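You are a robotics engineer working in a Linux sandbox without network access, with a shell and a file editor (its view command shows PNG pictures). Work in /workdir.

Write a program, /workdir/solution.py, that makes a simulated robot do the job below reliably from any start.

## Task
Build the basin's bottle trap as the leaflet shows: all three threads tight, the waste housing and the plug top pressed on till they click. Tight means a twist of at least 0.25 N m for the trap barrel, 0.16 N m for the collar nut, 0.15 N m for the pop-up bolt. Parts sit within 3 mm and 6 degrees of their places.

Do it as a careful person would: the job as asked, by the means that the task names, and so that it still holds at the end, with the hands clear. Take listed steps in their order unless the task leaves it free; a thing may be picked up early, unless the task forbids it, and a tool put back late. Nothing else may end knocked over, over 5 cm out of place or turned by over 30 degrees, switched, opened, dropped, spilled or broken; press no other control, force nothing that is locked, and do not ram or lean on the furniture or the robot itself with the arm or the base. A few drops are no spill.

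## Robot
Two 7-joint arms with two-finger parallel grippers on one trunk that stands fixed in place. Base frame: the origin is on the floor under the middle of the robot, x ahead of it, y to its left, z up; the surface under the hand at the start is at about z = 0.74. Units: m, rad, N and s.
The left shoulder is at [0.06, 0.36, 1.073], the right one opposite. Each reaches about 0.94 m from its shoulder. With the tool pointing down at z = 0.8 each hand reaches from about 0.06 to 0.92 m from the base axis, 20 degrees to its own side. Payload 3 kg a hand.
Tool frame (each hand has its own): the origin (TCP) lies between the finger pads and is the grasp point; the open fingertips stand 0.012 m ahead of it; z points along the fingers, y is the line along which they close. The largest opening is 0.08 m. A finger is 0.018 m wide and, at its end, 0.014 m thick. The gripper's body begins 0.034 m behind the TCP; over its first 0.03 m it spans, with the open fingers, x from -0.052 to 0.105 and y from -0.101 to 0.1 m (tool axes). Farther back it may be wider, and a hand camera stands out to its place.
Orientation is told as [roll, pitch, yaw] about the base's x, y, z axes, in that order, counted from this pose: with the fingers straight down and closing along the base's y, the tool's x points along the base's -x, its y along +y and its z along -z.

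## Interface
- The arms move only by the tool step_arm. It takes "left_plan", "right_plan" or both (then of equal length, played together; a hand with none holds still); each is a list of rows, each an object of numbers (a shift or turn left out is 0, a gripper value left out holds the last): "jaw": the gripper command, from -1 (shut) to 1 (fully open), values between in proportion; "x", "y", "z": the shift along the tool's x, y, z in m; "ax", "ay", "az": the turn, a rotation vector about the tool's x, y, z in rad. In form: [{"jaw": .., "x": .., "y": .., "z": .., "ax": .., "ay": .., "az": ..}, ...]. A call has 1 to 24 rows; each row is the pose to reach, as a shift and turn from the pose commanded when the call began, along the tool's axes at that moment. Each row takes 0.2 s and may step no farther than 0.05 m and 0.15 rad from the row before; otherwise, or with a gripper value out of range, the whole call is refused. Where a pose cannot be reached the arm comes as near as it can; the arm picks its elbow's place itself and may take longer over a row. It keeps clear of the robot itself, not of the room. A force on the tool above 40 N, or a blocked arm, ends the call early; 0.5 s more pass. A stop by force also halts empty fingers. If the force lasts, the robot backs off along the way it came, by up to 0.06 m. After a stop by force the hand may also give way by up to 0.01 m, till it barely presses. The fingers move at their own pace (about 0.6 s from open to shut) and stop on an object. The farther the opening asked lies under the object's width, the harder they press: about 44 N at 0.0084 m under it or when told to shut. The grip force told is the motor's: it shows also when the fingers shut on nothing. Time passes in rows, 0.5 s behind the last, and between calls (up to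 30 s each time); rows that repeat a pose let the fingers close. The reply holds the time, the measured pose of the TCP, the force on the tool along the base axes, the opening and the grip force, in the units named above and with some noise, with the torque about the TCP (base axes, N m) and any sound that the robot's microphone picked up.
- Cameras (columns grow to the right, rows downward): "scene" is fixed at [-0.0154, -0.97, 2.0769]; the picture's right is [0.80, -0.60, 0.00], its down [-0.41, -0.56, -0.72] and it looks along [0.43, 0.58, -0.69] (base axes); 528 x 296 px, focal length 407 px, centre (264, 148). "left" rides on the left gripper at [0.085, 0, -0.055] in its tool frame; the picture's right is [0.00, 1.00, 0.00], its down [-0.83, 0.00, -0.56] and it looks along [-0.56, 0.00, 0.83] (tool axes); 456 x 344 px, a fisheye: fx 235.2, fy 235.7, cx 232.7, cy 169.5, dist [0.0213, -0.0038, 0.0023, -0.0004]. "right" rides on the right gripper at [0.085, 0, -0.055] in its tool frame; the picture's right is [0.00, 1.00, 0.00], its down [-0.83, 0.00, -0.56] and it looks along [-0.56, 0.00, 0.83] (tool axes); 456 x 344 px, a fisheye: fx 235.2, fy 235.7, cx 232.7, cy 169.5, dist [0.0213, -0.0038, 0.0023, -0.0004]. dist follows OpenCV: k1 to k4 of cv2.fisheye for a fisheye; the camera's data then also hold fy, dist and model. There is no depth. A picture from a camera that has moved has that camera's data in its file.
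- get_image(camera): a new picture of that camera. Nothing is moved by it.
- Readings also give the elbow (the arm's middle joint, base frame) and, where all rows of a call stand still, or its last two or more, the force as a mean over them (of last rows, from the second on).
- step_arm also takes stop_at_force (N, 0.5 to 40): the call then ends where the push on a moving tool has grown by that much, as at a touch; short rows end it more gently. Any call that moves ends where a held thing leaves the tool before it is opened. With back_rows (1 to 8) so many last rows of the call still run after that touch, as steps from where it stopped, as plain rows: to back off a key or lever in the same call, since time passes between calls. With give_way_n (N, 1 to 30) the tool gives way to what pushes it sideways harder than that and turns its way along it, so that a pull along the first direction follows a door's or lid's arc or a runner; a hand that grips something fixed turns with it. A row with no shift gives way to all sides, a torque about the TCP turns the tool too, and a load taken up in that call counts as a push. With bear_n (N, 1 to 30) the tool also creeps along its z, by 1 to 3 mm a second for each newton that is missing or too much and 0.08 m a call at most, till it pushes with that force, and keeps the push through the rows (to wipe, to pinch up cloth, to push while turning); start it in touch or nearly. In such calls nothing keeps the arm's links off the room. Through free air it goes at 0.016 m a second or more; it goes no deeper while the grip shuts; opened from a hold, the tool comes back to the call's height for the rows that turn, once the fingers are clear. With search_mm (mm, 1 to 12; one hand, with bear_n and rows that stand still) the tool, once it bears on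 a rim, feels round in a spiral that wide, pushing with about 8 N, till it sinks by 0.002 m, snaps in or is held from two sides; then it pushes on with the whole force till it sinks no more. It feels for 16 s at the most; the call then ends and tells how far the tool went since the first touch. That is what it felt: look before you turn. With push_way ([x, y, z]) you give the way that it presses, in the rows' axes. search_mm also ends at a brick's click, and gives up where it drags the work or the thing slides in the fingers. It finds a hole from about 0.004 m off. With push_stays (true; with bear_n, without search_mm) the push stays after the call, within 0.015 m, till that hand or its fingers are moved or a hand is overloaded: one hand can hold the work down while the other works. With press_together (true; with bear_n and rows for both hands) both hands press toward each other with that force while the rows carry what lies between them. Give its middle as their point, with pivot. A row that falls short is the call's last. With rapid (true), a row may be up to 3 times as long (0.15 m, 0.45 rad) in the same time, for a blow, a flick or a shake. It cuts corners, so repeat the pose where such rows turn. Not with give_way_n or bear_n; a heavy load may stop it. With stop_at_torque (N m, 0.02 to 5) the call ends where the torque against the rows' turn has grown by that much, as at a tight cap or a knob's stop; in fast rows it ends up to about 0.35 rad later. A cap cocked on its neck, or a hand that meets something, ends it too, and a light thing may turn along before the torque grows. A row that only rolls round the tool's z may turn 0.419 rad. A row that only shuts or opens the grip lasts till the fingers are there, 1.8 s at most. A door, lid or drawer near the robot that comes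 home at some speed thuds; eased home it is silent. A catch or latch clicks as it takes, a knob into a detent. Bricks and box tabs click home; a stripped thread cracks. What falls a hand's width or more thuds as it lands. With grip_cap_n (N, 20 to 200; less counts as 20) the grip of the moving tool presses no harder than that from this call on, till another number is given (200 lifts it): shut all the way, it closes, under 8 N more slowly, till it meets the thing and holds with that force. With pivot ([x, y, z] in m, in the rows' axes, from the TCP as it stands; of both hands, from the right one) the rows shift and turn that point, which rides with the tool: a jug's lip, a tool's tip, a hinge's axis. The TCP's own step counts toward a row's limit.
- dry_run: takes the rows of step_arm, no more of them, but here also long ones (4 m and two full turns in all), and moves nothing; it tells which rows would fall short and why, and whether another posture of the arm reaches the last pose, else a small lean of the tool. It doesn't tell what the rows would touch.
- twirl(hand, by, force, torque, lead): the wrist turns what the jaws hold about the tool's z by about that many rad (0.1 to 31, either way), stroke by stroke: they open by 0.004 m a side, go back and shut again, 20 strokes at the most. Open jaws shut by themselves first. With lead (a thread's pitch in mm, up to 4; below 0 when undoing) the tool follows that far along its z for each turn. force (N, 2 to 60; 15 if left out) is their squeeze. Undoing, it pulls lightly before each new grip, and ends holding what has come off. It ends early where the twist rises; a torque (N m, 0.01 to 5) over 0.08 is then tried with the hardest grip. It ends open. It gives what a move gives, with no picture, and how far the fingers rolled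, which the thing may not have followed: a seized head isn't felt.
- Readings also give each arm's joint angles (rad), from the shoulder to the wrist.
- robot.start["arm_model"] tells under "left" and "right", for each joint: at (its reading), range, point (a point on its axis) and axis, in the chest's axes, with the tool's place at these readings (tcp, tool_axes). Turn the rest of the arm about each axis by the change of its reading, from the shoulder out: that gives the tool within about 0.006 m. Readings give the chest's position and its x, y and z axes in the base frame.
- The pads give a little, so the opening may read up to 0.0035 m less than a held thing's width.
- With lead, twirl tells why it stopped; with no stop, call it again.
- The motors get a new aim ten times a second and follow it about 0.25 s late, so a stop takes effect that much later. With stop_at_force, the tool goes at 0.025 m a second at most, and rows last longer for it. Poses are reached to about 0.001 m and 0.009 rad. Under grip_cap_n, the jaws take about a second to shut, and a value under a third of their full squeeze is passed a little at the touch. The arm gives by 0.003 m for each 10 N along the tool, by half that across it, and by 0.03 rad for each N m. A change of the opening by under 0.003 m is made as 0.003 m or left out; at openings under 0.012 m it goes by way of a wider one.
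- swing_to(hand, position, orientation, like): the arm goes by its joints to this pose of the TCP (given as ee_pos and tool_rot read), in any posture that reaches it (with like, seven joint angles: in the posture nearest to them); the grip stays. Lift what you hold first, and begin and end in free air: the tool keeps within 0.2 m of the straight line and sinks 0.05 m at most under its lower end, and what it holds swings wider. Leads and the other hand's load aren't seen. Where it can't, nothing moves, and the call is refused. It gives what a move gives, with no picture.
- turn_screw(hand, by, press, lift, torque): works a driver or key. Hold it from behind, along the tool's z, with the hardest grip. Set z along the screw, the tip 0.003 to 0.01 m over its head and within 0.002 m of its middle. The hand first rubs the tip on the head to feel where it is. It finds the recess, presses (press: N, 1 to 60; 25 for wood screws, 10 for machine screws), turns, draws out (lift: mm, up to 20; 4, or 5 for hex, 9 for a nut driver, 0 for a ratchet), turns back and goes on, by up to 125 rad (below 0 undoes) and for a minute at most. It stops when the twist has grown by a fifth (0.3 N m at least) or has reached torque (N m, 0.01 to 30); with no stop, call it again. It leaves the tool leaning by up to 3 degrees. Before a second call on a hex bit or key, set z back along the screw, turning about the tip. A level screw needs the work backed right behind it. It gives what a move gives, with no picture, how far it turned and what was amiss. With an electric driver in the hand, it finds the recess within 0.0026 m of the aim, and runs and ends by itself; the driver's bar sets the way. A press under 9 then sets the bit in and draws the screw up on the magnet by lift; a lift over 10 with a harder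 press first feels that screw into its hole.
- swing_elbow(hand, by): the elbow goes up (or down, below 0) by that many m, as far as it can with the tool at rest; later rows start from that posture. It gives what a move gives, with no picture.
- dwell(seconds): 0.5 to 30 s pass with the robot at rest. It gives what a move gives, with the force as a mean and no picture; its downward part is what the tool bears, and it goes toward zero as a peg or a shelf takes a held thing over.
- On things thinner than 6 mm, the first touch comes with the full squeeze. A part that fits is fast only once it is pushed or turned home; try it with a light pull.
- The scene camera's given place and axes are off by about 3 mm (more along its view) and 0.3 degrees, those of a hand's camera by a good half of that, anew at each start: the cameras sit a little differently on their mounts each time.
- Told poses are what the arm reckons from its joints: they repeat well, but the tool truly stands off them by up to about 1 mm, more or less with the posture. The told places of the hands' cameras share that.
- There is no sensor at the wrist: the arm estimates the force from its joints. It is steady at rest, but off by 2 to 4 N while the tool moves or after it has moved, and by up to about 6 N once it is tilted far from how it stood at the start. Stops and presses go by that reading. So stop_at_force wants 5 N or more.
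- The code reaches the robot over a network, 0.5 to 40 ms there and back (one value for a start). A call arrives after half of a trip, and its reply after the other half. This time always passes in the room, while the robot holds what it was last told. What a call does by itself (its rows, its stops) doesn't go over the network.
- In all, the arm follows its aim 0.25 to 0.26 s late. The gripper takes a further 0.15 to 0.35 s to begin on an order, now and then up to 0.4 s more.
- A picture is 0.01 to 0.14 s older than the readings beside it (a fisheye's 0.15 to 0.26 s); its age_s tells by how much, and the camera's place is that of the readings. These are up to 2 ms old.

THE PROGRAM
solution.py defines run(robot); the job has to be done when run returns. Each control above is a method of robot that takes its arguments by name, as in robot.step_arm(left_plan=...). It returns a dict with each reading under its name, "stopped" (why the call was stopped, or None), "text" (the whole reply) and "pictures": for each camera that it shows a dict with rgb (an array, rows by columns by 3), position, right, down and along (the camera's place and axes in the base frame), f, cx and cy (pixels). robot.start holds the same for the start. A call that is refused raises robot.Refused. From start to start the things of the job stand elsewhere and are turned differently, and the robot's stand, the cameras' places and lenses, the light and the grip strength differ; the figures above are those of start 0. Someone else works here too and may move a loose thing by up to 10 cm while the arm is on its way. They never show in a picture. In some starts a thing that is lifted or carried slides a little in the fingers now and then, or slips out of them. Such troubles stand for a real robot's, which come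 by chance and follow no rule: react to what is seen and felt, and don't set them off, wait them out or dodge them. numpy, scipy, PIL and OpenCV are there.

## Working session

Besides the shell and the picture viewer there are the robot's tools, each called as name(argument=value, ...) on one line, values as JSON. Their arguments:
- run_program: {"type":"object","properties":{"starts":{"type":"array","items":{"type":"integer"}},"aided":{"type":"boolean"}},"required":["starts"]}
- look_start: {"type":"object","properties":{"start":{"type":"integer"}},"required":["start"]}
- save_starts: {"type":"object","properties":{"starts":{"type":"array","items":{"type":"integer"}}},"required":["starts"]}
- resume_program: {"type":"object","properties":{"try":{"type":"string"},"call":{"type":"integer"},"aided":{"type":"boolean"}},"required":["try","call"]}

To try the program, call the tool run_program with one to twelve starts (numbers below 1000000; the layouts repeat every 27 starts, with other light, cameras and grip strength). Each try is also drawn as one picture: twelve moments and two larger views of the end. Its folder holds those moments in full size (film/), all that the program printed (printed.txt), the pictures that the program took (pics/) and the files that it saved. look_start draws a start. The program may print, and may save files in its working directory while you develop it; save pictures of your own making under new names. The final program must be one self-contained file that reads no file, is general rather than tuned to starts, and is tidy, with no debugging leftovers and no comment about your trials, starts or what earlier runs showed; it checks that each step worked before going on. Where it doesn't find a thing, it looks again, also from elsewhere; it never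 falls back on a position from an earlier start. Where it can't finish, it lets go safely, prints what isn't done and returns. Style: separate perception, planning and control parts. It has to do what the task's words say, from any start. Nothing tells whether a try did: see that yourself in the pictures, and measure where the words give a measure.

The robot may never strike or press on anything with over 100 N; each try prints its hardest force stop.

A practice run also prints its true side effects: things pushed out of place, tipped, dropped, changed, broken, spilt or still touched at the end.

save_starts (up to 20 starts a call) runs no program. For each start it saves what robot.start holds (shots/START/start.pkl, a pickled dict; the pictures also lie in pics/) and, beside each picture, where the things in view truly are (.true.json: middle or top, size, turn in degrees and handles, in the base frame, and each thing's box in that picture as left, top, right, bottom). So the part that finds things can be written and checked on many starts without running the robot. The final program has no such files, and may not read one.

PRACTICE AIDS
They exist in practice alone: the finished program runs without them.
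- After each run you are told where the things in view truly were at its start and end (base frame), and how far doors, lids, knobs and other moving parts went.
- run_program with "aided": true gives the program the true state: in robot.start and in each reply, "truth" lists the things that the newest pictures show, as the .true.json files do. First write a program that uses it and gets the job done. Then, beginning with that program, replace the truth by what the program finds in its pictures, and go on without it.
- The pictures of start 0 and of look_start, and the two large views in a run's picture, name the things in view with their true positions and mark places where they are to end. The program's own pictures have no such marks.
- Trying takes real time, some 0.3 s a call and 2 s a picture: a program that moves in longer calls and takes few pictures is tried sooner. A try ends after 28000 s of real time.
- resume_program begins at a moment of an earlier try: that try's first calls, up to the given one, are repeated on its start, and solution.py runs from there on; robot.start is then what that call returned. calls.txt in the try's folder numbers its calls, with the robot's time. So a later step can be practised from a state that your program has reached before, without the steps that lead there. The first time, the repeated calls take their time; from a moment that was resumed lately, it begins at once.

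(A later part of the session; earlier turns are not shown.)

```bash
cd /workdir; cat src/40_planning.py
```

```text
# ======================================================================
# Planning
# ======================================================================

DOWN = np.diag([-1.0, 1.0, -1.0])
HOVER, SIDE_HOVER, OVER_TRAP, OVERSHOOT = 0.05, 0.075, 0.022, 0.004
CAMERA = Pose([0.085, 0, -0.055], axes_from([-0.56, 0, 0.83], Y))
BODY_BOXES = [(-0.019, 0.019, -0.101, 0.101, -0.06, -0.034), (-0.03, 0.03, -0.101, 0.101, -0.1, -0.06),
              (-0.052, -0.028, -0.016, 0.016, -0.075, -0.04), (0.03, 0.08, -0.01, 0.01, -0.095, -0.068),
              (0.078, 0.105, -0.013, 0.013, -0.08, -0.048)]
FINGER_BOXES = [(-0.009, 0.009, 0.0, 0.014, -0.007, 0.012), (-0.009, 0.009, 0.001, 0.02, -0.02, -0.007),
                (-0.009, 0.009, 0.003, 0.028, -0.034, -0.02)]

# How a hand holds a part: the tool's pose in the part's frame, the width held and the opening on the way in.
Grasp = namedtuple("Grasp", "tool width opening cost")
Carry = namedtuple("Carry", "cost hand grasp targets")
# A clockwise sweep of a hand round an upright part; first is the tool's pose at its start, from the part's foot.
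Sweep = namedtuple("Sweep", "cost hand first angle")
# How one hand holds the trap, lifted so far, while the other twists a part on it.
Counter = namedtuple("Counter", "cost hand grasp lift sweep")


def box_skin(boxes, spacing):
    points = []
    for box in boxes:
        ticks = [np.linspace(a, b, int(np.ceil((b - a) / spacing)) + 1) for a, b in np.reshape(box, (3, 2))]
        grid = np.stack(np.meshgrid(*ticks, indexing="ij"), axis=-1)
        outer = np.ones(grid.shape[:3], bool)
        outer[1:-1, 1:-1, 1:-1] = False
        points.append(grid[outer])
    return np.concatenate(points)


BODY_SKIN, FINGER_SKIN = box_skin(BODY_BOXES, 0.011), box_skin(FINGER_BOXES, 0.005)


def hand_probes(opening, load=None):
    """Balls that cover a hand, its wrist and its load: their centres in the tool frame and their radii."""
    finger = FINGER_SKIN + opening / 2 * Y
    wrist = np.outer(np.arange(-0.125, -0.25, -0.025), Z)
    groups = [(finger, 0.001), (finger * (1, -1, 1), 0.001), (BODY_SKIN, 0.004), (wrist, 0.05)]
    groups += [] if load is None else [(load, 0.0)]
    return np.concatenate([g for g, _ in groups]), np.concatenate([np.full(len(g), radius) for g, radius in groups])


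def hand_distance(points, tool, opening):
    """The distance of points from a hand."""
    p = tool.local(points)
    p[..., 1] = np.abs(p[..., 1])
    fingers = np.array(FINGER_BOXES) + opening / 2 * np.array([0, 0, 1, 1, 0, 0])
    nearest = np.hypot(np.maximum(np.hypot(p[..., 0], p[..., 1]) - 0.05, 0), np.maximum(p[..., 2] + 0.1, 0))
    for box in np.r_[BODY_BOXES, fingers]:
        nearest = np.minimum(nearest, np.linalg.norm(p - np.clip(p, box[::2], box[1::2]), axis=-1))
    return nearest


def pointing(spin, pitch=0.0):
    """Tool axes with the fingers down and the camera toward the spin's heading, then pitched toward the camera."""
    return turn((spin + np.pi) * Z) @ DOWN @ turn(pitch * Y)


def lean_and_spin(R):
    """Tool axes as the lean of the fingers from straight down, a rotation vector, and the spin before it."""
    lean = unit(np.cross(-Z, R[:, 2])) * between(-Z, R[:, 2])
    return lean, azimuth(turn(-lean) @ R[:, 0])


def blend(a, b, share, laps=0):
    """A tool pose on the way from a to b; the spin takes the short way and so many whole laps more."""
    (lean_a, spin_a), (lean_b, spin_b) = lean_and_spin(a.R), lean_and_spin(b.R)
    spin = spin_a + share * (wrap(spin_b - spin_a) + 2 * np.pi * laps)
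    return Pose(a.t + share * (b.t - a.t), turn(lean_a + share * (lean_b - lean_a)) @ pointing(spin))


def leg_between(a, b, laps=0):
    """Tool poses close together from just after a up to b; none if the two are the same."""
    angle = sum(blend(a, b, s, laps).gap(blend(a, b, s + 0.125, laps))[1] for s in np.arange(0, 1, 0.125))
    count = int(np.ceil(max(a.gap(b)[0] / 0.015, angle / 0.12) - 0.02))
    return [blend(a, b, (i + 1) / count, laps) for i in range(count)]


def detours(start, goal, shoulder):
    """Yields the corners of ways between two tool poses, the more direct ones first.

    A way may draw a leaning hand back, rise, and bend toward the shoulder.
    """
    yield [start, goal]
    higher = max(start.t[2], goal.t[2])
    leaning = [pose.axis[2] > -0.75 for pose in (start, goal)]
    levels = np.arange(higher, max(higher, 1.02) + 0.09, 0.02)
    for pull, back, level in product((0.0, 0.07, 0.16), (0.0, 0.05, 0.1) if any(leaning) else (0.0,), levels):
        halves = []
        for end, leans in zip((start, goal), leaning):
            drawn = end.backed(back * leans)
            raised = drawn.at_height(max(level, drawn.t[2]))
            halves.append([end, drawn, raised, raised.shifted(pull * unit((shoulder - raised.t) * (1, 1, 0)))])
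        yield halves[0] + halves[1][::-1]


class Kinematics:
    """An arm's joints, from the model that the robot tells."""

    def __init__(self, model, chest):
        self.home = np.array(model["at"])
        self.low, self.high = np.array(model["range"]).T
        self.points, self.axes = chest(np.array(model["point"])), unit(np.array(model["axis"]) @ chest.R.T)
        self.tool = chest @ Pose(model["tcp"], Rotation.from_matrix(np.array(model["tool_axes"]).T).as_matrix())
        self.shoulder = self.points[0]

    def chain(self, joints):
        """For rows of joint angles: the tool's place and axes, and each joint's place and axis."""
        R, t = np.tile(np.eye(3), (len(joints), 1, 1)), np.zeros((len(joints), 3))
        places, axes = [], []
        for point, axis, angle in zip(self.points, self.axes, (joints - self.home).T):
            places.append(R @ point + t), axes.append(R @ axis)
            R = R @ Rotation.from_rotvec(np.outer(angle, axis)).as_matrix()
            t = places[-1] - R @ point
        return R @ self.tool.t + t, R @ self.tool.R, np.stack(places, axis=1), np.stack(axes, axis=1)

    def solve(self, tools):
        """For tool poses: the strain on the arm (infinite if out of reach), its joints' places and its angles."""
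        goal_t, goal_R = np.array([p.t for p in tools]), np.array([p.R for p in tools])
        joints = np.tile(self.home, (len(tools), 1))
        spins = np.array([lean_and_spin(R)[1] for R in goal_R]) - lean_and_spin(self.tool.R)[1]
        joints[:, 6] += wrap(spins) * np.sign(self.axes[6, 2])
        low, high = np.r_[self.low[:3], 0.55, self.low[4:6], -99], np.r_[self.high[:6], 99]
        for _ in range(36):
            t, R, places, axes = self.chain(joints)
            error = np.c_[goal_t - t, 0.3 * Rotation.from_matrix(goal_R @ R.transpose(0, 2, 1)).as_rotvec()]
            J = np.concatenate([np.cross(axes, t[:, None] - places), 0.3 * axes], axis=2)
            step = (J @ np.linalg.solve(J.transpose(0, 2, 1) @ J + 2e-4 * np.eye(6), error[..., None]))[..., 0]
            joints = np.clip(joints + step / np.maximum(np.abs(step).max(axis=1, keepdims=True) / 0.25, 1), low, high)
        middle = (self.low[6] + self.high[6]) / 2
        joints[:, 6] = middle + wrap(joints[:, 6] - middle)
        room = np.minimum(joints - self.low, self.high - joints)
        room[:, 3] = np.minimum(room[:, 3], joints[:, 3] - 0.6)
        strain = (np.maximum(1 - room / 0.5, 0) ** 2).sum(axis=1) * 4 + 0.3 * joints[:, 2] ** 2
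        strain[(np.linalg.norm(error, axis=1) > 0.001) | (room.min(axis=1) < 0.1)] = np.inf
        return strain, places, joints


def grasp_at(centre, spin, pitch, width, gap, short=0.0, cost=0.0):
    """A grasp with the pads' middle at the centre, or so much short of it."""
    tool = Pose(centre, pointing(spin, pitch)).backed(PAD_CENTRE + short)
    return Grasp(tool, width, min(width + 2 * gap, 0.08), cost)


def top_grasp(name, spin, pitch, gap=0.006, short=0.0):
    """A grasp at the height at which a part can be held as it is put into the trap."""
    width, lowest = HOLDS[name]
    centre = (lowest + PAD_HALF * (abs(np.cos(pitch)) + abs(np.sin(pitch))) - short * np.cos(pitch)) * Z
    cost = 1.2 * abs(pitch) + 150 * short + (0.006 - gap) * 200 + (pitch < -0.6)
    return grasp_at(centre, spin, pitch, width, gap, short, cost)


def upright_grasps(name, pitches, shorts=(0.0,)):
    """Grasps from all round a part, with the hand pitched by each of these degrees. Rings are taken by their wall."""
    if name not in RINGS:
        return [top_grasp(name, *choice) for choice in product(SPINS, np.radians(pitches), (0.006, 0.0032), shorts)]
    grasps, offset = [], SHAPES[name].radius - HOLDS[name][0] / 2
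    for spin, pitch, side in product(SPINS, np.radians(pitches), (-1, 1)):
        grasp = top_grasp(name, spin, pitch, 0.0052)
        deeper = min(PAD_HALF * abs(np.sin(pitch)), HOLDS[name][1] - 0.0015)
        shift = side * offset * grasp.tool.R[:, 1] - deeper * Z
        grasps.append(grasp._replace(tool=grasp.tool.shifted(shift), cost=7 * abs(pitch)))
    return grasps


def placing_grasps(name):
    """The grasps with which a part may be put on upright."""
    if name in RINGS:
        return upright_grasps(name, (0, -5, 5, -10, 10, -15, 15, -21, 21))
    grasps = upright_grasps(name, (0, -8, 8, -16, 16, -26, 26, 38))
    if name not in ("flange", "plug"):
        grasps += upright_grasps(name, (52, 65, 78, 90), (0, 0.0035, 0.0065))
    return grasps


def shifting_grasps(name, pose):
    """Other grasps for a part that rests in this pose; they only serve to take it to where there is room."""
    shape, grasps = SHAPES[name], []
    if is_upside_down(name, pose):
        return inverted_grasps(name)
    if pose.tilt < 0.7:
        grasps = upright_grasps(name, (-22, 22, -32, 32, -42, 42, -52, 52))
        higher = {"housing": 0.01, "tube": 0.01, "nut": 0.004}.get(name)
        return grasps + [g._replace(tool=g.tool.shifted(higher * Z), cost=g.cost + 0.5) for g in grasps if higher]
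    if name == "barrel":
        for spin, pitch in product((np.pi / 2, -np.pi / 2), np.radians([90, 75, 105, -90, -75, -105])):
            grasps.append(grasp_at(0.005 * Z, spin, pitch, 0.058, 0.005, cost=3.0))
        for spin, pitch in product(SPINS, np.radians([90, 70, -90, -70])):
            grasp = grasp_at(0.052 * Z, spin, pitch, 0.033, 0.005, cost=2.5)
            grasps.append(grasp._replace(tool=shape.lathes[1].frame @ grasp.tool))
        return grasps + upright_grasps(name, (65, 90, -65, -90), (0, 0.0035))
    if name == "bolt":
        across = Pose(shape.middle, axes_from(-X, Z) @ turn(np.pi * X))
        for spin, pitch in product((np.pi / 2, -np.pi / 2), np.radians([0, -15, 15, -30, 30, -45, 45])):
            lowest = -0.009 + PAD_HALF * (abs(np.cos(pitch)) + abs(np.sin(pitch)))
            grasp = grasp_at(lowest * Z, spin, pitch, shape.height, 0.005, cost=2.0)
            grasps.append(grasp._replace(tool=across @ grasp.tool))
    places = [(shape.height * share, 2 * shape.radius, 0.0) for share in (0.35, 0.5, 0.65)]
    if name == "bolt":
        places += [(0.013, 0.022, 1.5), (0.047, 0.022, 1.5), (0.0, 0.008, 3.0), (0.06, 0.008, 3.0)]
        places += [(-0.0025, 0.008, 4.0), (0.0625, 0.008, 4.0)]
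    spins = np.radians([roll + side for roll in (0, 12, -12, 24, -24) for side in (0, 180)])
    pitches = np.radians([side * pitch for pitch in (90, 77, 103, 64, 116, 51, 129) for side in (-1, 1)])
    for (height, width, cost), spin, pitch, short in product(places, spins, pitches, (0, 0.004, 0.0075)):
        grasps.append(grasp_at(height * Z, spin, pitch, width, 0.0045 - short / 5, short, cost + 200 * short))
    return grasps


def inverted_grasps(name):
    """Grasps from above for a part that rests upside down."""
    (width, lowest), grasps = HOLDS_UPSIDE_DOWN[name], []
    for spin, pitch in product(SPINS, np.radians([0, -10, 10, -22, 22])):
        height = lowest + PAD_HALF * (np.cos(pitch) + abs(np.sin(pitch)))
        grasp = grasp_at(height * Z, spin, pitch, width, 0.006, cost=5 * abs(pitch))
        grasps.append(grasp._replace(tool=end_for_end(name, Pose()) @ grasp.tool))
    return grasps


def counter_grasps(name):
    """Grasps from the side, with the camera up, by which the other hand holds a part against a twist."""
    if name == "barrel":
        return [grasp_at(OUTLET_HEIGHT * Z + 0.055 * X, np.pi, pitch, 0.032, 0.008) for pitch in np.radians([80, 86])]
    height, pitch = (0.022, 83) if name == "base" else (0.026, 93)
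    return [grasp_at(height * Z, 0.0, np.radians(pitch), 0.056, 0.009, 0.003)]


def longest_run(flags):
    """The indices of the longest run of true flags round a circle."""
    n, best = len(flags), []
    for first in range(n):
        length = next((k for k in range(n) if not flags[(first + k) % n]), n)
        if length > len(best):
            best = [(first + k) % n for k in range(length)]
    return best


class Planner:
    """Chooses hand poses that an arm reaches and that keep clear of the things in the world."""

    def __init__(self, start):
        chest = Pose(start["chest position"], np.array(start["chest axes"], float).T)
        self.arms = {hand: Kinematics(start["arm_model"][hand], chest) for hand in HANDS}

    @staticmethod
    def room(world, points, radii, near=(), other_hand=None):
        """For rows of balls: their least distance from the floor and the things named near, and from all else."""
        tight = (points[..., 2] - radii - world.floor(points, 0.001)).min(axis=1)
        wide = np.full(len(points), 0.05)
        low, high = points.min(axis=(0, 1)), points.max(axis=(0, 1))
        for name, pose in world.things.items():
            shape, middle = SHAPES[name], world.middle(name)
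            if np.linalg.norm(middle - np.clip(middle, low, high)) < shape.bound + 0.09:
                ray = points - middle
                rows, cols = np.nonzero(np.einsum("...i,...i", ray, ray) < (shape.bound + 0.025 + radii) ** 2)
                distance = shape.distance(pose.local(points[rows, cols])) - radii[cols]
                np.minimum.at(tight if name in near else wide, rows, distance + 0.0008 * (name in near))
        if other_hand:
            wide = np.minimum(wide, (hand_distance(points, *other_hand) - radii).min(axis=1) - 0.002)
        return tight, wide

    @staticmethod
    def easel_depth(world, points, radii):
        """How far rows of balls reach into the space behind the board in which the leaflet's easel may stand."""
        if world.board is None:
            return np.zeros(len(points))
        x, y, z = np.moveaxis(world.board.local(points), 2, 0)
        depth = np.minimum.reduce([x - 0.14 - 0.3 * z, y + 0.35, 0.14 - y, 0.275 - z]) + radii
        return np.maximum(depth.max(axis=1), 0)

    def hand_room(self, world, tools, opening, near=(), other_hand=None, load=None):
        """The room round a hand at each pose, as in room, and its depth in the easel's space."""
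        centres, radii = hand_probes(opening, load)
        results = []
        for first in range(0, len(tools), 100):
            points = np.array([tool(centres) for tool in tools[first:first + 100]])
< truncated lines 281-339 >
... in np.argsort(picks):
                tool = world.things[name] @ grasps[i].tool
                if not np.isfinite(picks[i]) or len(kinds) >= 10 or (best and picks[i] > best.cost):
                    break
                grasp = grasps[i]
                kind = (round(grasp.tool.R[2, 0], 2), round(grasp.tool.R[2, 1], 2), round(grasp.tool.t[2], 3),
                        np.sign(np.round(grasp.tool.t @ grasp.tool.R[:, 1], 3)))
                if kind in kinds or any(h == hand and tool.gap(t)[0] < 0.02 and tool.gap(t)[1] < 0.3 for h, t in barred):
                    continue
                kinds[kind] = puts = self.put_costs(world, hand, name, grasp, targets)
                if np.isfinite(puts.min()) and (best is None or picks[i] + puts.min() < best.cost):
                    best = Carry(picks[i] + puts.min(), hand, grasp, targets)
        return best

    def free_spots(self, world, name, count=4):
        """Places on the board with room round them, in easy reach and away from the trap; the best first."""
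        local = lattice([0.015 * X, 0.015 * Y], (6, 21))
        spots = world.board(local)
        room = np.minimum.reduce([
            *(np.linalg.norm((spots[:, None] - pose(SHAPES[thing].skin[::9]))[..., :2], axis=2).min(axis=1)
              for thing, pose in world.others(name)),
            *(np.linalg.norm(np.maximum(np.abs(local[:, :2] - at) - RAILS_HALF, 0), axis=1) + 0.01 for at in RAILS),
            np.linalg.norm(local[:, :2] - DISC, axis=1) - 0.005, (BOARD_HALF - np.abs(local[:, :2])).min(axis=1) + 0.02])
        reach = np.min([np.linalg.norm((spots - arm.shoulder)[:, :2], axis=1) for arm in self.arms.values()], axis=0)
        merit = (np.minimum(room, SHAPES[name].bound + 0.03) - 0.5 * np.maximum(reach - 0.72, 0)
                 - np.maximum(0.14 - np.linalg.norm(local, axis=1), 0) - 0.03 * np.linalg.norm(local, axis=1))
        if name in world.things:
            merit -= np.maximum(0.06 - np.linalg.norm((spots - world.middle(name))[:, :2], axis=1), 0)
        merit[room < SHAPES[name].radius + 0.012] = -np.inf
        chosen = []
        while len(chosen) < count and np.isfinite(merit.max()):
            chosen.append(spots[merit.argmax()])
            merit[np.linalg.norm(spots - chosen[-1], axis=1) < 0.07] = -np.inf
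        return chosen

    def resting_targets(self, world, name, R):
        """Poses with the attitude R, spun about the vertical, in which a part rests on a free spot of the board."""
        shape, rest = SHAPES[name], world.changed(**{name: None})
        middle = R @ shape.middle
        foot = Pose([-middle[0], -middle[1], -(shape.skin @ R[2]).min()], R)
        targets = [foot.turned(spin * Z, 0 * Z).shifted(spot) for spot in self.free_spots(world, name) for spin in SPINS]
        if not targets:
            return []
        points = np.array([target(shape.skin[::3]) for target in targets])
        tight, wide = self.room(rest, points, np.zeros(points.shape[1]))
        on_board = (np.abs(world.board.local(points)[..., :2]) < BOARD_HALF).all(axis=(1, 2))
        return [target for target, ok in zip(targets, (tight > -0.001) & (wide > 0.012) & on_board) if ok]

    def spots_for(self, world, hand, name, grasp, rested):
        """Targets for putting a held part down: as it rested if the hand can, else as it hangs, or a little higher."""
        attitudes = nearest_rest(name, rested), DOWN @ grasp.tool.R.T
        for lift, R in product((0.0, 0.004, 0.01, 0.02), attitudes):
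            targets = [target.shifted(lift * Z) for target in self.resting_targets(world, name, R)]
            if targets and np.isfinite(self.put_costs(world, hand, name, grasp, targets, 0.003).min()):
                return targets
        return []

    def handover(self, world, giver, name, given):
        """Where to hold a part out, top foremost, and how the other hand takes it crosswise; None if it can't."""
        toward, best = unit(self.arms[other(giver)].shoulder - self.arms[giver].shoulder), (np.inf, None)
        grasps = [top_grasp(name, azimuth(given.tool.R[:, 1]) + spin, 0.0) for spin in (0, np.pi)]
        for x, z, spin in product((0.46, 0.54), (1.0, 1.08), SPINS):
            part = Pose([x, 0, z], axes_from(toward, Z) @ turn(spin * Z))
            beside = (part @ given.tool, given.opening)
            giving = self.costs(world, giver, [[beside[0]]], given.opening)[0]
            for grasp in grasps if giving < best[0] else ():
                way = [part @ grasp.tool, (part @ grasp.tool).backed(SIDE_HOVER)]
                cost = giving + self.costs(world, other(giver), [way], grasp.opening, (), beside)[0]
                best = min(best, (cost, (part, grasp)), key=lambda choice: choice[0])
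        return best[1]

    def to_trap(self, world, name, barred=()):
        """The best way to take a part from where it rests straight onto the trap."""
        grasps = placing_grasps(name)
        height = stop_height(name, grasps[0].tool.inverse()) + OVERSHOOT * (name in RINGS)
        return self.carry(world, name, grasps, spun(world.place_for(name, height)), barred)

    def to_free_spot(self, world, name, barred=()):
        """The best way to take a part to where there is room: standing if it can, else as it rests now."""
        pose = world.things[name]
        carry = None
        if 0 in RESTS[name]:
            carry = self.carry(world, name, placing_grasps(name), self.resting_targets(world, name, np.eye(3)), barred)
        return carry or self.carry(world, name, shifting_grasps(name, pose),
                                   self.resting_targets(world, name, nearest_rest(name, pose)), barred)

    def will_be_blocked(self, world, name):
        """Whether the trap, grown up to this part's step, will stand in the way of taking it."""
        later = world.before(name)
        if "barrel" in later.built:
            toward = azimuth(world.middle(name) - world.board.t)
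            later.things["barrel"] = Pose(later.things["barrel"].t, turn(toward * Z))
        carry = self.to_trap(later, name)
        return carry is None or carry.cost > carry.grasp.cost + 3.0

    def sweep(self, world, hand, name, other_hand=None, heights=(0.0,)):
        """The widest sweep of a hand round an upright part that it holds from above; None if there is none."""
        foot, best = Pose(world.things[name].t), None
        spins = -np.linspace(0, 2 * np.pi, 48, endpoint=False)
        for pitch in np.radians([0, 4, -4, 8, -8, 13, -13]):
            grasps = [top_grasp(name, spin, pitch) for spin in spins]
            ways = [[(foot @ grasp.tool).shifted(height * Z) for height in heights] for grasp in grasps]
            costs = self.costs(world.changed(**{name: None}), hand, ways, grasps[0].opening, world.built, other_hand)
            run = longest_run(costs < 3.0)
            trim = max(len(run) - 34, 0)
            run = run[trim // 2:len(run) - (trim + 1) // 2]
            angle = (len(run) - 1) * 2 * np.pi / len(spins)
            if angle > (best.angle if best else 0) + 0.5:
                best = Sweep(np.median(costs[run]) + 10 * abs(pitch) + 2 / angle, hand, grasps[run[0]].tool, angle)
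            if angle > (0.9 if other_hand else 2.5):
                break
        return best

    def side_grasps(self, world, name):
        """The ways in which a hand can hold the trap from the side against a twist on this part; the best first."""
        held, found = THREADS[name].counter, []
        for hand, lift in product(HANDS, (0.05, 0.065, 0.085, 0.11) if held == "base" else (0.0,)):
            raised = world.with_trap(lambda pose: pose.shifted(lift * Z))
            part = upright(raised.things[held])
            grasps = counter_grasps(held)
            if held != "barrel":
                grasps = [grasp._replace(tool=spin @ grasp.tool) for grasp in grasps for spin in spun(Pose())]
            ways = [[(part @ grasp.tool).backed(back) for back in (0, 0.025, 0.05, SIDE_HOVER)] for grasp in grasps]
            inward = np.array([azimuth(way[0].axis) for way in ways]) * -np.sign(self.arms[hand].shoulder[1])
            costs = self.costs(raised, hand, ways, grasps[0].opening, world.built) + 25 * lift
            if lift:
                costs += self.costs(world, hand, [way[-1:] for way in ways], grasps[0].opening, world.built) / 4
            costs += np.where(np.abs(inward - 1.15) < 0.75, 2 * (inward - 1.2) ** 2, np.inf)
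            found += [Counter(cost, hand, grasp, lift, None) for cost, grasp in zip(costs, grasps) if np.isfinite(cost)]
        return sorted(found, key=lambda counter: counter.cost)

    def counter(self, world, name):
        """The best way to hold the trap with one hand and twist this part with the other; None if there is none."""
        best, tried = None, dict.fromkeys(HANDS, 0)
        for counter in self.side_grasps(world, name):
            tried[counter.hand] += 1
            if tried[counter.hand] <= 4 and (best is None or counter.cost < best.cost - 2.0):
                raised = world.with_trap(lambda pose: pose.shifted(counter.lift * Z))
                side = upright(raised.things[THREADS[name].counter]) @ counter.grasp.tool
                sweep = self.sweep(raised, other(counter.hand), name, (side, counter.grasp.opening))
                if sweep and (best is None or counter.cost + sweep.cost < best.cost):
                    best = counter._replace(cost=counter.cost + sweep.cost, sweep=sweep)
        return best

    def outlet_turn(self, world, name):
        """How far, clockwise, the trap had best be turned for a hand to hold it; None if no turn will do."""
        angles = np.arange(0, 2 * np.pi, np.pi / 12 if name == "nut" else np.pi / 4)
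        worlds = [world.with_trap(lambda pose: pose.turned(-angle * Z, pose.t)) for angle in angles]
        rough = np.array([min((side.cost for side in self.side_grasps(turned, name)), default=np.inf)
                          for turned in worlds])
        rough += 0.3 * np.minimum(np.maximum(np.roll(rough, 1), np.roll(rough, -1)), 5) + 1.5 * (angles > 0)
        best = (np.inf, None)
        for k in np.argsort(rough)[:5]:
            counter = self.counter(worlds[k], name) if np.isfinite(rough[k]) else None
            if counter and rough[k] + counter.sweep.cost < best[0]:
                best = (rough[k] + counter.sweep.cost, angles[k])
        return best[1]

    def press_poses(self, world, name, tried=()):
        """Poses for pressing on a part's top with the fingertips: (cost, hand, tool) for each."""
        top, options = world.things[name](SHAPES[name].height * Z), []
        for hand, pitch in product(HANDS, np.radians([0, -7, 7, -14, 14])):
            tip = np.array([-PAD_HALF * np.sign(pitch), 0, 0.012])
            tools = [Pose(top - pointing(spin, pitch) @ tip, pointing(spin, pitch)) for spin in SPINS]
            ways = [[tool.shifted(0.003 * Z), tool.shifted(HOVER * Z)] for tool in tools]
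            costs = self.costs(world.changed(**{name: None}), hand, ways, PRESS_OPENINGS[name], world.built)
            options += [(cost + 8 * abs(pitch) + 2 * sum(abs(tool.R[:, 1] @ t.R[:, 1]) for t in tried), hand, tool)
                        for cost, tool in zip(costs, tools) if np.isfinite(cost)]
        return options

    def viewpoints(self, world, point, distance, pitches=(0, -18, 18, 34), bearings=(0.0,)):
        """Tool poses from which a hand's camera has a free view of a point: (cost, hand, tool) for each."""
        tools = []
        for spin, pitch, bearing in product(SPINS, np.radians(pitches), bearings):
            R = pointing(spin, pitch)
            sight = R @ turn(bearing * Y) @ CAMERA.axis
            eye = point - distance * sight
            if not any(SHAPES[name].hides(pose.local((point - 0.04 * sight)[None]), pose.local(eye))[0]
                       for name, pose in world.things.items() if name in world.built):
                tools.append(Pose(eye - R @ CAMERA.t, R))
        found = []
        for hand in HANDS:
            costs = self.costs(world, hand, [[tool] for tool in tools], 0.08, slack=-0.005)
            found += [(cost + between(tool.axis, -Z), hand, tool) for cost, tool in zip(costs, tools) if np.isfinite(cost)]
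        return found

    def routes(self, world, hand, start, goal, opening, load=None, near=(), other_hand=None):
        """Yields ways from one tool pose to another that keep clear of the world, the more direct ones first.

        Away from its ends, a way keeps the hand and its load higher than any loose part stands.
        """
        arm = self.arms[hand]
        ends = np.minimum(*self.hand_room(world, [start, goal], opening, near, other_hand, load)[:2])
        joints = arm.solve([start, goal])[2]
        roll = (joints[1, 6] - joints[0, 6]) * np.sign(arm.axes[6, 2])
        swing = azimuth(goal.t - arm.shoulder) - azimuth(start.t - arm.shoulder)
        short = wrap(lean_and_spin(goal.R)[1] - lean_and_spin(start.R)[1])
        laps = sorted((0, -1, 1), key=lambda n: abs(short + 2 * np.pi * n - roll - swing))[:2]
        tops = max([BOARD_Z + 0.025, *(world.top(name) for name in world.loose())]) + 0.008
        centres, radii = hand_probes(opening, load)
        for lap, corners in product(laps, detours(start, goal, arm.shoulder)):
            legs = [leg_between(a, b, lap * (k == len(corners) // 2 - 1)) for k, (a, b) in enumerate(pairwise(corners))]
            path = [pose for leg in legs for pose in leg]
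            if not path:
                yield [[goal]]
                return
            away = np.array([[p.gap(end)[0] + 0.05 * p.gap(end)[1] for end in (start, goal)] for p in path])
            crossing = [p for leg in legs[2:-2] or legs for p in leg
                        if min(np.linalg.norm((p.t - end.t)[:2]) for end in (start, goal)) > 0.04]
            if any((p(centres)[:, 2] - radii).min() < tops for p in crossing):
                continue
            tight, wide, easel = self.hand_room(world, path, opening, near, other_hand, load)
            needed = np.minimum((ends - 0.002 + 0.15 * away).min(axis=1), 0.016)
            if (np.minimum(tight, wide) >= needed).all() and (easel <= max(easel[0], easel[-1]) + 0.004).all():
                places = arm.solve(path[::3])[1][:, 4:]
                if np.minimum(*self.room(world, places, np.full(3, 0.06))).min() > 0:
                    yield [leg for leg in legs if leg]


def other(hand):
    return HANDS[1 - HANDS.index(hand)]


def upright(pose):
    return Pose(pose.t, axes_from(Z, pose.R[:, 0]))


def release_opening(grasp):
    return 0.0125 if grasp.width < 0.01 else min(grasp.width + 0.009, grasp.opening)


def stop_height(name, held):
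    """The height over the board at which a part's foot stops as it is lowered; held is its pose in the hand."""
    corners = np.array([(x, 0, 0.012) for x in (-PAD_HALF, PAD_HALF)])
    return max(STEPS[name].rest, FINGER_STOPS.get(name, 0) - held.local(corners)[:, 2].min())
```

```bash
cd /workdir; sed -n 278,342p src/40_planning.py; cat src/20_shapes.py
```

```text
        results = []
        for first in range(0, len(tools), 100):
            points = np.array([tool(centres) for tool in tools[first:first + 100]])
            results.append((*self.room(world, points, radii, near, other_hand), self.easel_depth(world, points, radii)))
        return [np.concatenate(column) for column in zip(*results)]

    def arm_costs(self, world, hand, tools):
        """The strain on an arm at each tool pose; infinite where it doesn't reach or its forearm has no room."""
        strain, places, _ = self.arms[hand].solve(tools)
        shares = np.linspace(0, 0.5, 6)[:, None]
        forearm = places[:, 4, None] * (1 - shares) + places[:, 3, None] * shares
        points = np.concatenate([forearm, (places[:, 4, None] + places[:, 6, None]) / 2], axis=1)
        radii = np.full(points.shape[1], 0.068)
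        room = np.minimum(*self.room(world, points, radii))
        return np.where(room < 0, np.inf, strain + 100 * self.easel_depth(world, points, radii))

    def costs(self, world, hand, ways, opening, near=(), other_hand=None, slack=0.0):
        """The cost of each way, a list of tool poses of which the first and the last have to be in reach."""
        cost, alive = np.zeros(len(ways)), np.arange(len(ways))
        shoulder = self.arms[hand].shoulder
        cost[[np.linalg.norm(way[0].backed(0.207).t - shoulder) > 0.815 for way in ways]] = np.inf
        for k in range(len(ways[0]) if ways else 0):
            alive = np.flatnonzero(np.isfinite(cost))
            if len(alive):
                tight, wide, easel = self.hand_room(world, [ways[i][k] for i in alive], opening, near, other_hand)
                here = 3 * np.maximum(1 - wide / 0.014, 0) ** 2 + 80 * easel - 500 * np.minimum(tight, 0)
                here[(np.minimum(tight, wide) < -slack) | (easel > 0.075)] = np.inf
                cost[alive] = np.maximum(cost[alive], here)
        for k in {0, len(ways[0]) - 1} if ways else ():
            alive = np.flatnonzero(np.isfinite(cost))
            if len(alive):
                cost[alive] += self.arm_costs(world, hand, [ways[i][k] for i in alive]) / 2
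        return cost

    def pick_costs(self, world, hand, name, grasps):
        """The cost of going in to each grasp and of lifting the part with it."""
        pose, cost = world.things[name], np.full(len(grasps), np.inf)
        tools = [pose @ grasp.tool for grasp in grasps]
        for opening in {grasp.opening for grasp in grasps}:
            chosen = [i for i, g in enumerate(grasps) if g.opening == opening and tools[i].axis[2] < -0.55]
            ways = [[tools[i], tools[i].shifted(0.03 * Z), tools[i].backed(0.02), tools[i].backed(HOVER)] for i in chosen]
            near = [name, *world.built] if name in world.built else [name]
            cost[chosen] = self.costs(world.changed(**{name: None}), hand, ways, opening, near)
            own = [i for i in chosen if np.isfinite(cost[i])]
            if own:
                alone = world.changed(**dict.fromkeys(set(world.things) - {name}))
                cost[own] += np.where(self.hand_room(alone, [tools[i] for i in own], opening, near)[0] < 0, np.inf, 0)
        return cost + [grasp.cost + 0.6 * between(tool.axis, -Z) for grasp, tool in zip(grasps, tools)]

    def put_costs(self, world, hand, name, grasp, targets, slack=0.0):
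        """The cost of coming down to each of the part's target poses, letting go and drawing back."""
        tools = [target @ grasp.tool for target in targets]
        rise = max(STEPS[name].entry + BOARD_Z - targets[0].t[2], 0) if world.is_at_trap(targets[0]) else 0
        ways = [[tool, tool.backed(0.025), tool.backed(HOVER), tool.shifted((rise + 0.04) * Z)] for tool in tools]
        return self.costs(world.changed(**{name: None}), hand, ways, release_opening(grasp), world.built, slack=slack)

    def carry(self, world, name, grasps, targets, barred=()):
        """The cheapest way for one hand to take a part to one of the targets; None if there is none."""
        best = None
        for hand in HANDS if targets else ():
            picks, kinds = self.pick_costs(world, hand, name, grasps), {}
            for i in np.argsort(picks):
                tool = world.things[name] @ grasps[i].tool
                if not np.isfinite(picks[i]) or len(kinds) >= 10 or (best and picks[i] > best.cost):
                    break


# ======================================================================
# The things of the job
# ======================================================================

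OUTLET_HEIGHT = 0.037
SHAPES = {
    "board": Slab(),
    "peg": Shape("wood", Lathe([(0, 0, 0), (12.5, 0, .5), (12.5, 21, .5), (0, 21, 0)])),
    "socket": Shape("wood", Lathe([(4.5, 0, 0), (13, 0, .5), (13, 20, .5), (4.5, 20, 1)])),
    "holder": Shape("wood", Lathe([(29, 0, 0), (45, 0, .5), (45, 19.7, .3), (43, 22, .3), (29, 22, .5)])),
    "base": Shape("white", Lathe([
        (0, 0, 0), (28.1, 0, 0), (28, 42, .2), (25.1, 42, 0), (25.1, 55, 0), (24.3, 56, .5),
        (22.5, 56, 1), (22.5, 4, .3), (0, 4, 0)])),
    "sieve": Shape("green", Lathe([
        (0, 0, 0), (20.2, 0, 0), (20.2, 21, 0), (21, 21, 0), (21, 24.5, 1), (18.2, 24.5, 1), (18.2, 3, 0), (4, 3, 0),
        (4, 57, 0), (3, 58, .3), (0, 58, 0)])),
    "stem": Shape("green", Lathe([(0, 36, 0), (4, 36, 0), (4, 57, 0), (3, 58, .3), (0, 58, 0)])),
    "seal": Shape("blue", Lathe([(25.4, .6, 0), (28.9, 0, 0), (29, 4.8, .3), (25.3, 4.8, .3)])),
    "barrel": Shape("white", Lathe([
        (26.2, 0, 1), (28.5, 0, .5), (29.1, .6, 0), (29, 12.3, 0), (27.4, 12.6, .2), (27.4, 55.2, .2), (24.3, 58, .2),
        (20.2, 58, .3), (20.2, 71.2, 0), (19.3, 72, .5), (17.9, 72, 1), (17.9, 54, .3), (24, 54, 0), (24, 14, 0),
        (26, 14, 0)]), Lathe([
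            (13, 23, 0), (15.8, 23, 0), (15.8, 54, .1), (16.9, 54, .2), (16.9, 63, 0), (15.9, 64, .5), (13, 64, 1)],
            Pose(OUTLET_HEIGHT * Z, axes_from(X, Y)))),
    "tube": Shape("neutral", Lathe([(13, 0, 1), (15, 0, .3), (16, 1, 0), (16, 97, 0), (15, 98, .3), (13, 98, 1)])),
    "washer": Shape("red", Lathe([(16.6, .1, 0), (19.6, .1, 0), (19.6, 6.8, .3), (16.6, 6.8, .3)])),
    "nut": Shape("white", Lathe([
        (21, 0, 1), (25, 0, .5), (24.9, 20.1, 0), (24.1, 21, .5), (16.3, 21, 1), (16.3, 20.5, 0), (21, 18, 0)])),
    "housing": Shape("white", Lathe([
        (16.5, 0, 1), (20, 0, .5), (20, 14, 0), (25, 14, 0), (28.1, 18.2, 0), (28.1, 37.3, .5), (27.6, 37.8, 0),
        (22.6, 37.8, .3), (22.6, 42, .5), (20.6, 42, 1), (20.6, 18, 0), (16.5, 18, 0)])),
    "gasket": Shape("black", Lathe([(23.6, .7, 0), (28.9, .3, 0), (28.9, 6, .2), (23.4, 6, .2)])),
    "flange": Shape("neutral", Lathe([
        (5.5, 0, 0), (19, 0, .3), (19, 15.8, 0), (29.5, 15.8, 0), (29.5, 16.2, .3), (27, 19, .5), (17.9, 19, 1),
        (16.5, 2.8, .2), (5.1, 2.8, 1)])),
    "bolt": Shape("brass", Lathe([
        (0, 0, 0), (2.7, 0, .3), (3.8, 1.5, 0), (3.8, 12, 0), (10, 12, .3), (10.8, 13, .3), (10.8, 47.5, .3),
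        (10, 48.5, .3), (3.7, 48.5, 0), (3.7, 59, 0), (2.9, 60, .3), (0, 60, 0)])),
    "plug": Shape("neutral", Lathe([
        (0, 0, 0), (12, 0, 0), (12, 11, 0), (25, 13, 0), (29, 16.6, 0), (29, 17, .3), (22, 18.8, 0), (12, 20.4, 0),
        (0, 21, 0)])),
}

# Places on the board, from the holder in its middle.
FIXTURES = {"holder": (0, 0, 0), "peg": (0.06, 0.32, 0), "socket": (-0.07, -0.315, 0)}
RAILS = ((-0.068, 0.135), (-0.068, -0.225))
DISC = (0.06, -0.14)
RAILS_HALF, RAILS_Z = np.array([0.036, 0.02]), BOARD_Z + 0.009

# How a thing may rest, the likeliest first: the tilt of its axis in degrees.
RESTS = {
    "base": (0, 90), "seal": (0,), "sieve": (0, 90), "washer": (0,), "gasket": (0,), "bolt": (90,),
    "barrel": (90, 105, 0), "housing": (0, 90, 180), "nut": (0, 180, 90), "flange": (0, 180, 56), "tube": (0, 90),
    "plug": (0, 180, 38),
}

# The leaflet's steps. Heights are those of the part's foot over the board: where it ends, where it comes
# to rest when it is only put on, and where it may first meet a rim. It is aimed at the axis of its taker,
# and has gone in if the hand stops no more than the slack too high.
Step = namedtuple("Step", "seat rest entry taker slack")
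STEPS = {
    "base": Step(0.0, 0.0, 0.022, "holder", 0.005),
    "sieve": Step(0.004, 0.004, 0.056, "base", 0.001),
    "seal": Step(0.042, 0.042, 0.056, "base", np.inf),
    "barrel": Step(0.047, 0.053, 0.056, "base", 0.0018),
    "tube": Step(0.062, 0.062, 0.119, "barrel", 0.003),
    "washer": Step(0.119, 0.119, 0.160, "tube", np.inf),
    "nut": Step(0.109, 0.115, 0.160, "tube", 0.0025),
    "housing": Step(0.144, 0.145, 0.160, "tube", 0.003),
    "gasket": Step(0.182, 0.182, 0.186, "housing", np.inf),
    "flange": Step(0.174, 0.174, 0.186, "housing", 0.0),
    "bolt": Step(0.163, 0.170, 0.177, "flange", 0.0026),
    "plug": Step(0.212, 0.213, 0.223, "bolt", 0.003),
}
# With these parts the fingertips have to stay over a rim, at this height; let go, the part slides down the rest.
FINGER_STOPS = {"sieve": 0.0615, "seal": 0.056, "washer": 0.160, "gasket": 0.186, "flange": 0.1935}

# Threads: the pitch, the twist asked for, the squeeze under which the fingers slip at about twice that,
# and the part that the other hand holds against it.
Thread = namedtuple("Thread", "pitch twist squeeze counter")
THREADS = {
    "barrel": Thread(0.002, 0.25, 29, "base"),
    "nut": Thread(0.002, 0.16, 24, "barrel"),
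    "bolt": Thread(0.00125, 0.15, 42, "housing"),
}
RINGS = ("seal", "washer", "gasket")
CLICKS = ("housing", "plug")

# Where the fingers take a part: its width there and the height of their lowest corner over its foot.
HOLDS = {
    "base": (0.056, 0.028), "sieve": (0.008, 0.048), "seal": (0.0036, 0.002), "barrel": (0.040, 0.0605),
    "tube": (0.032, 0.074), "washer": (0.0048, 0.0025), "nut": (0.050, 0.0105), "housing": (0.056, 0.018),
    "gasket": (0.0059, 0.0022), "flange": (0.059, 0.0095), "bolt": (0.022, 0.0325), "plug": (0.058, 0.0045),
}
HOLDS_UPSIDE_DOWN = {"nut": (0.05, 0.004), "housing": (0.056, 0.005), "flange": (0.038, 0.005), "plug": (0.024, 0.0105)}
# The opening with which the fingertips press a part home.
PRESS_OPENINGS = {"seal": 0.0525, "washer": 0.0345, "gasket": 0.048, "housing": 0.032, "plug": 0.0}


def squared(name, pose):
    """The same pose with a round part's x axis turned to point up, so that the fingers can close level."""
    if SHAPES[name].round and 0.03 < pose.tilt < np.pi - 0.03:
        return Pose(pose.t, axes_from(pose.axis, Z))
    return pose


def end_for_end(name, pose):
    return pose.turned(np.pi * pose.R[:, 0], pose(SHAPES[name].middle))


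def is_upside_down(name, pose):
    return name in HOLDS_UPSIDE_DOWN and pose.tilt > 2.4


class World:
    """Where the board and the parts are, as last seen, and which parts are built in."""

    def __init__(self):
        self.board, self.things, self.built = None, {}, []

    def changed(self, **things):
        """A copy in which these things lie elsewhere or, with None, are left out."""
        world = copy.copy(self)
        world.things = {name: pose for name, pose in {**self.things, **things}.items() if pose is not None}
        return world

    def set_board(self, board):
        self.board = board
        self.things.update({name: Pose(board(np.array(place, float))) for name, place in FIXTURES.items()})

    def floor(self, points, margin=0.0):
        """The height of what lies under the points: the table, the board or the rails on it."""
        if self.board is None:
            return np.full(points.shape[:-1], BOARD_Z)
        p = self.board.local(points)
        height = np.full(points.shape[:-1], TABLE_Z)
        for (x, y), half, top in [((0, 0), BOARD_HALF, BOARD_Z), *((at, RAILS_HALF, RAILS_Z) for at in RAILS)]:
            height[(np.abs(p[..., 0] - x) < half[0] + margin) & (np.abs(p[..., 1] - y) < half[1] + margin)] = top
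        return height

    def at_easel(self, points):
        """Whether points lie behind the board where the leaflet stands, whose drawings look like the parts."""
        if self.board is None:
            return np.zeros(points.shape[:-1], bool)
        x, y, _ = np.moveaxis(self.board.local(points), -1, 0)
        return (x > 0.138) & (y > -0.37) & (y < 0.16)

    def lay(self, name, pose):
        """Notes a loose part's pose, raised out of its floor if it was seen a little too low."""
        skin = pose(SHAPES[name].skin)
        lift = np.clip((self.floor(skin, -0.003) - skin[:, 2]).max(), 0, 0.005)
        self.things[name] = squared(name, pose.shifted(lift * Z))

    def others(self, *names):
        return [(name, pose) for name, pose in self.things.items() if name not in names]

    def middle(self, name):
        return self.things[name](SHAPES[name].middle)

    def top(self, name):
        return self.things[name](SHAPES[name].skin)[:, 2].max()

    def stands_plainly(self, name):
        """Whether a part stands upright and well within the board."""
        pose = self.things[name]
        return pose.tilt < 0.1 and (BOARD_HALF - np.abs(self.board.local(pose.t)[:2])).min() > 0.01

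    def trap_top(self):
        return max(self.top(name) for name in ("holder", *self.built))

    def loose(self):
        return [name for name in STEPS if name in self.things and name not in self.built]

    def with_trap(self, change):
        """A copy in which the change of pose is made to all the parts that are built in."""
        return self.changed(**{name: change(self.things[name]) for name in self.built})

    def change_trap(self, change):
        self.things.update(self.with_trap(change).things)

    def before(self, name):
        """A copy in which all the steps before this part's are done."""
        world = self.changed()
        world.built = list(STEPS)[:list(STEPS).index(name)]
        for earlier in world.built:
            if earlier not in self.built:
                world.things[earlier] = world.place_for(earlier, STEPS[earlier].seat)
        return world

    def place_for(self, name, height):
        """The upright pose at this height over the board on the axis of the part that takes this one."""
        taker = STEPS[name].taker
        return Pose(self.things[taker](SHAPES[taker].height * Z)).at_height(BOARD_Z + height)

    def is_at_trap(self, pose):
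        return np.linalg.norm((pose.t - self.board.t)[:2]) < 0.03

    def aside(self, name):
        """How far a part's middle is from the trap's axis."""
        return np.linalg.norm((self.middle(name) - self.board.t)[:2])

    def proud(self, name):
        """How far a part stands over its seat."""
        return self.things[name].t[2] - BOARD_Z - STEPS[name].seat

    def is_put_on(self, name):
        """Whether a part sits on the trap, straight and as deep as it goes without being pressed or turned."""
        step, pose = STEPS[name], self.things[name]
        off = np.linalg.norm((pose.t - self.place_for(name, 0).t)[:2])
        if name in RINGS:
            straight, highest = off < 0.004 and pose.tilt < 0.3, max(step.entry - 0.002, step.rest + 0.004)
        else:
            straight, highest = off < 0.003 and pose.tilt < 0.12, step.rest + 0.0035
        return straight and step.seat - 0.004 < pose.t[2] - BOARD_Z < highest
```

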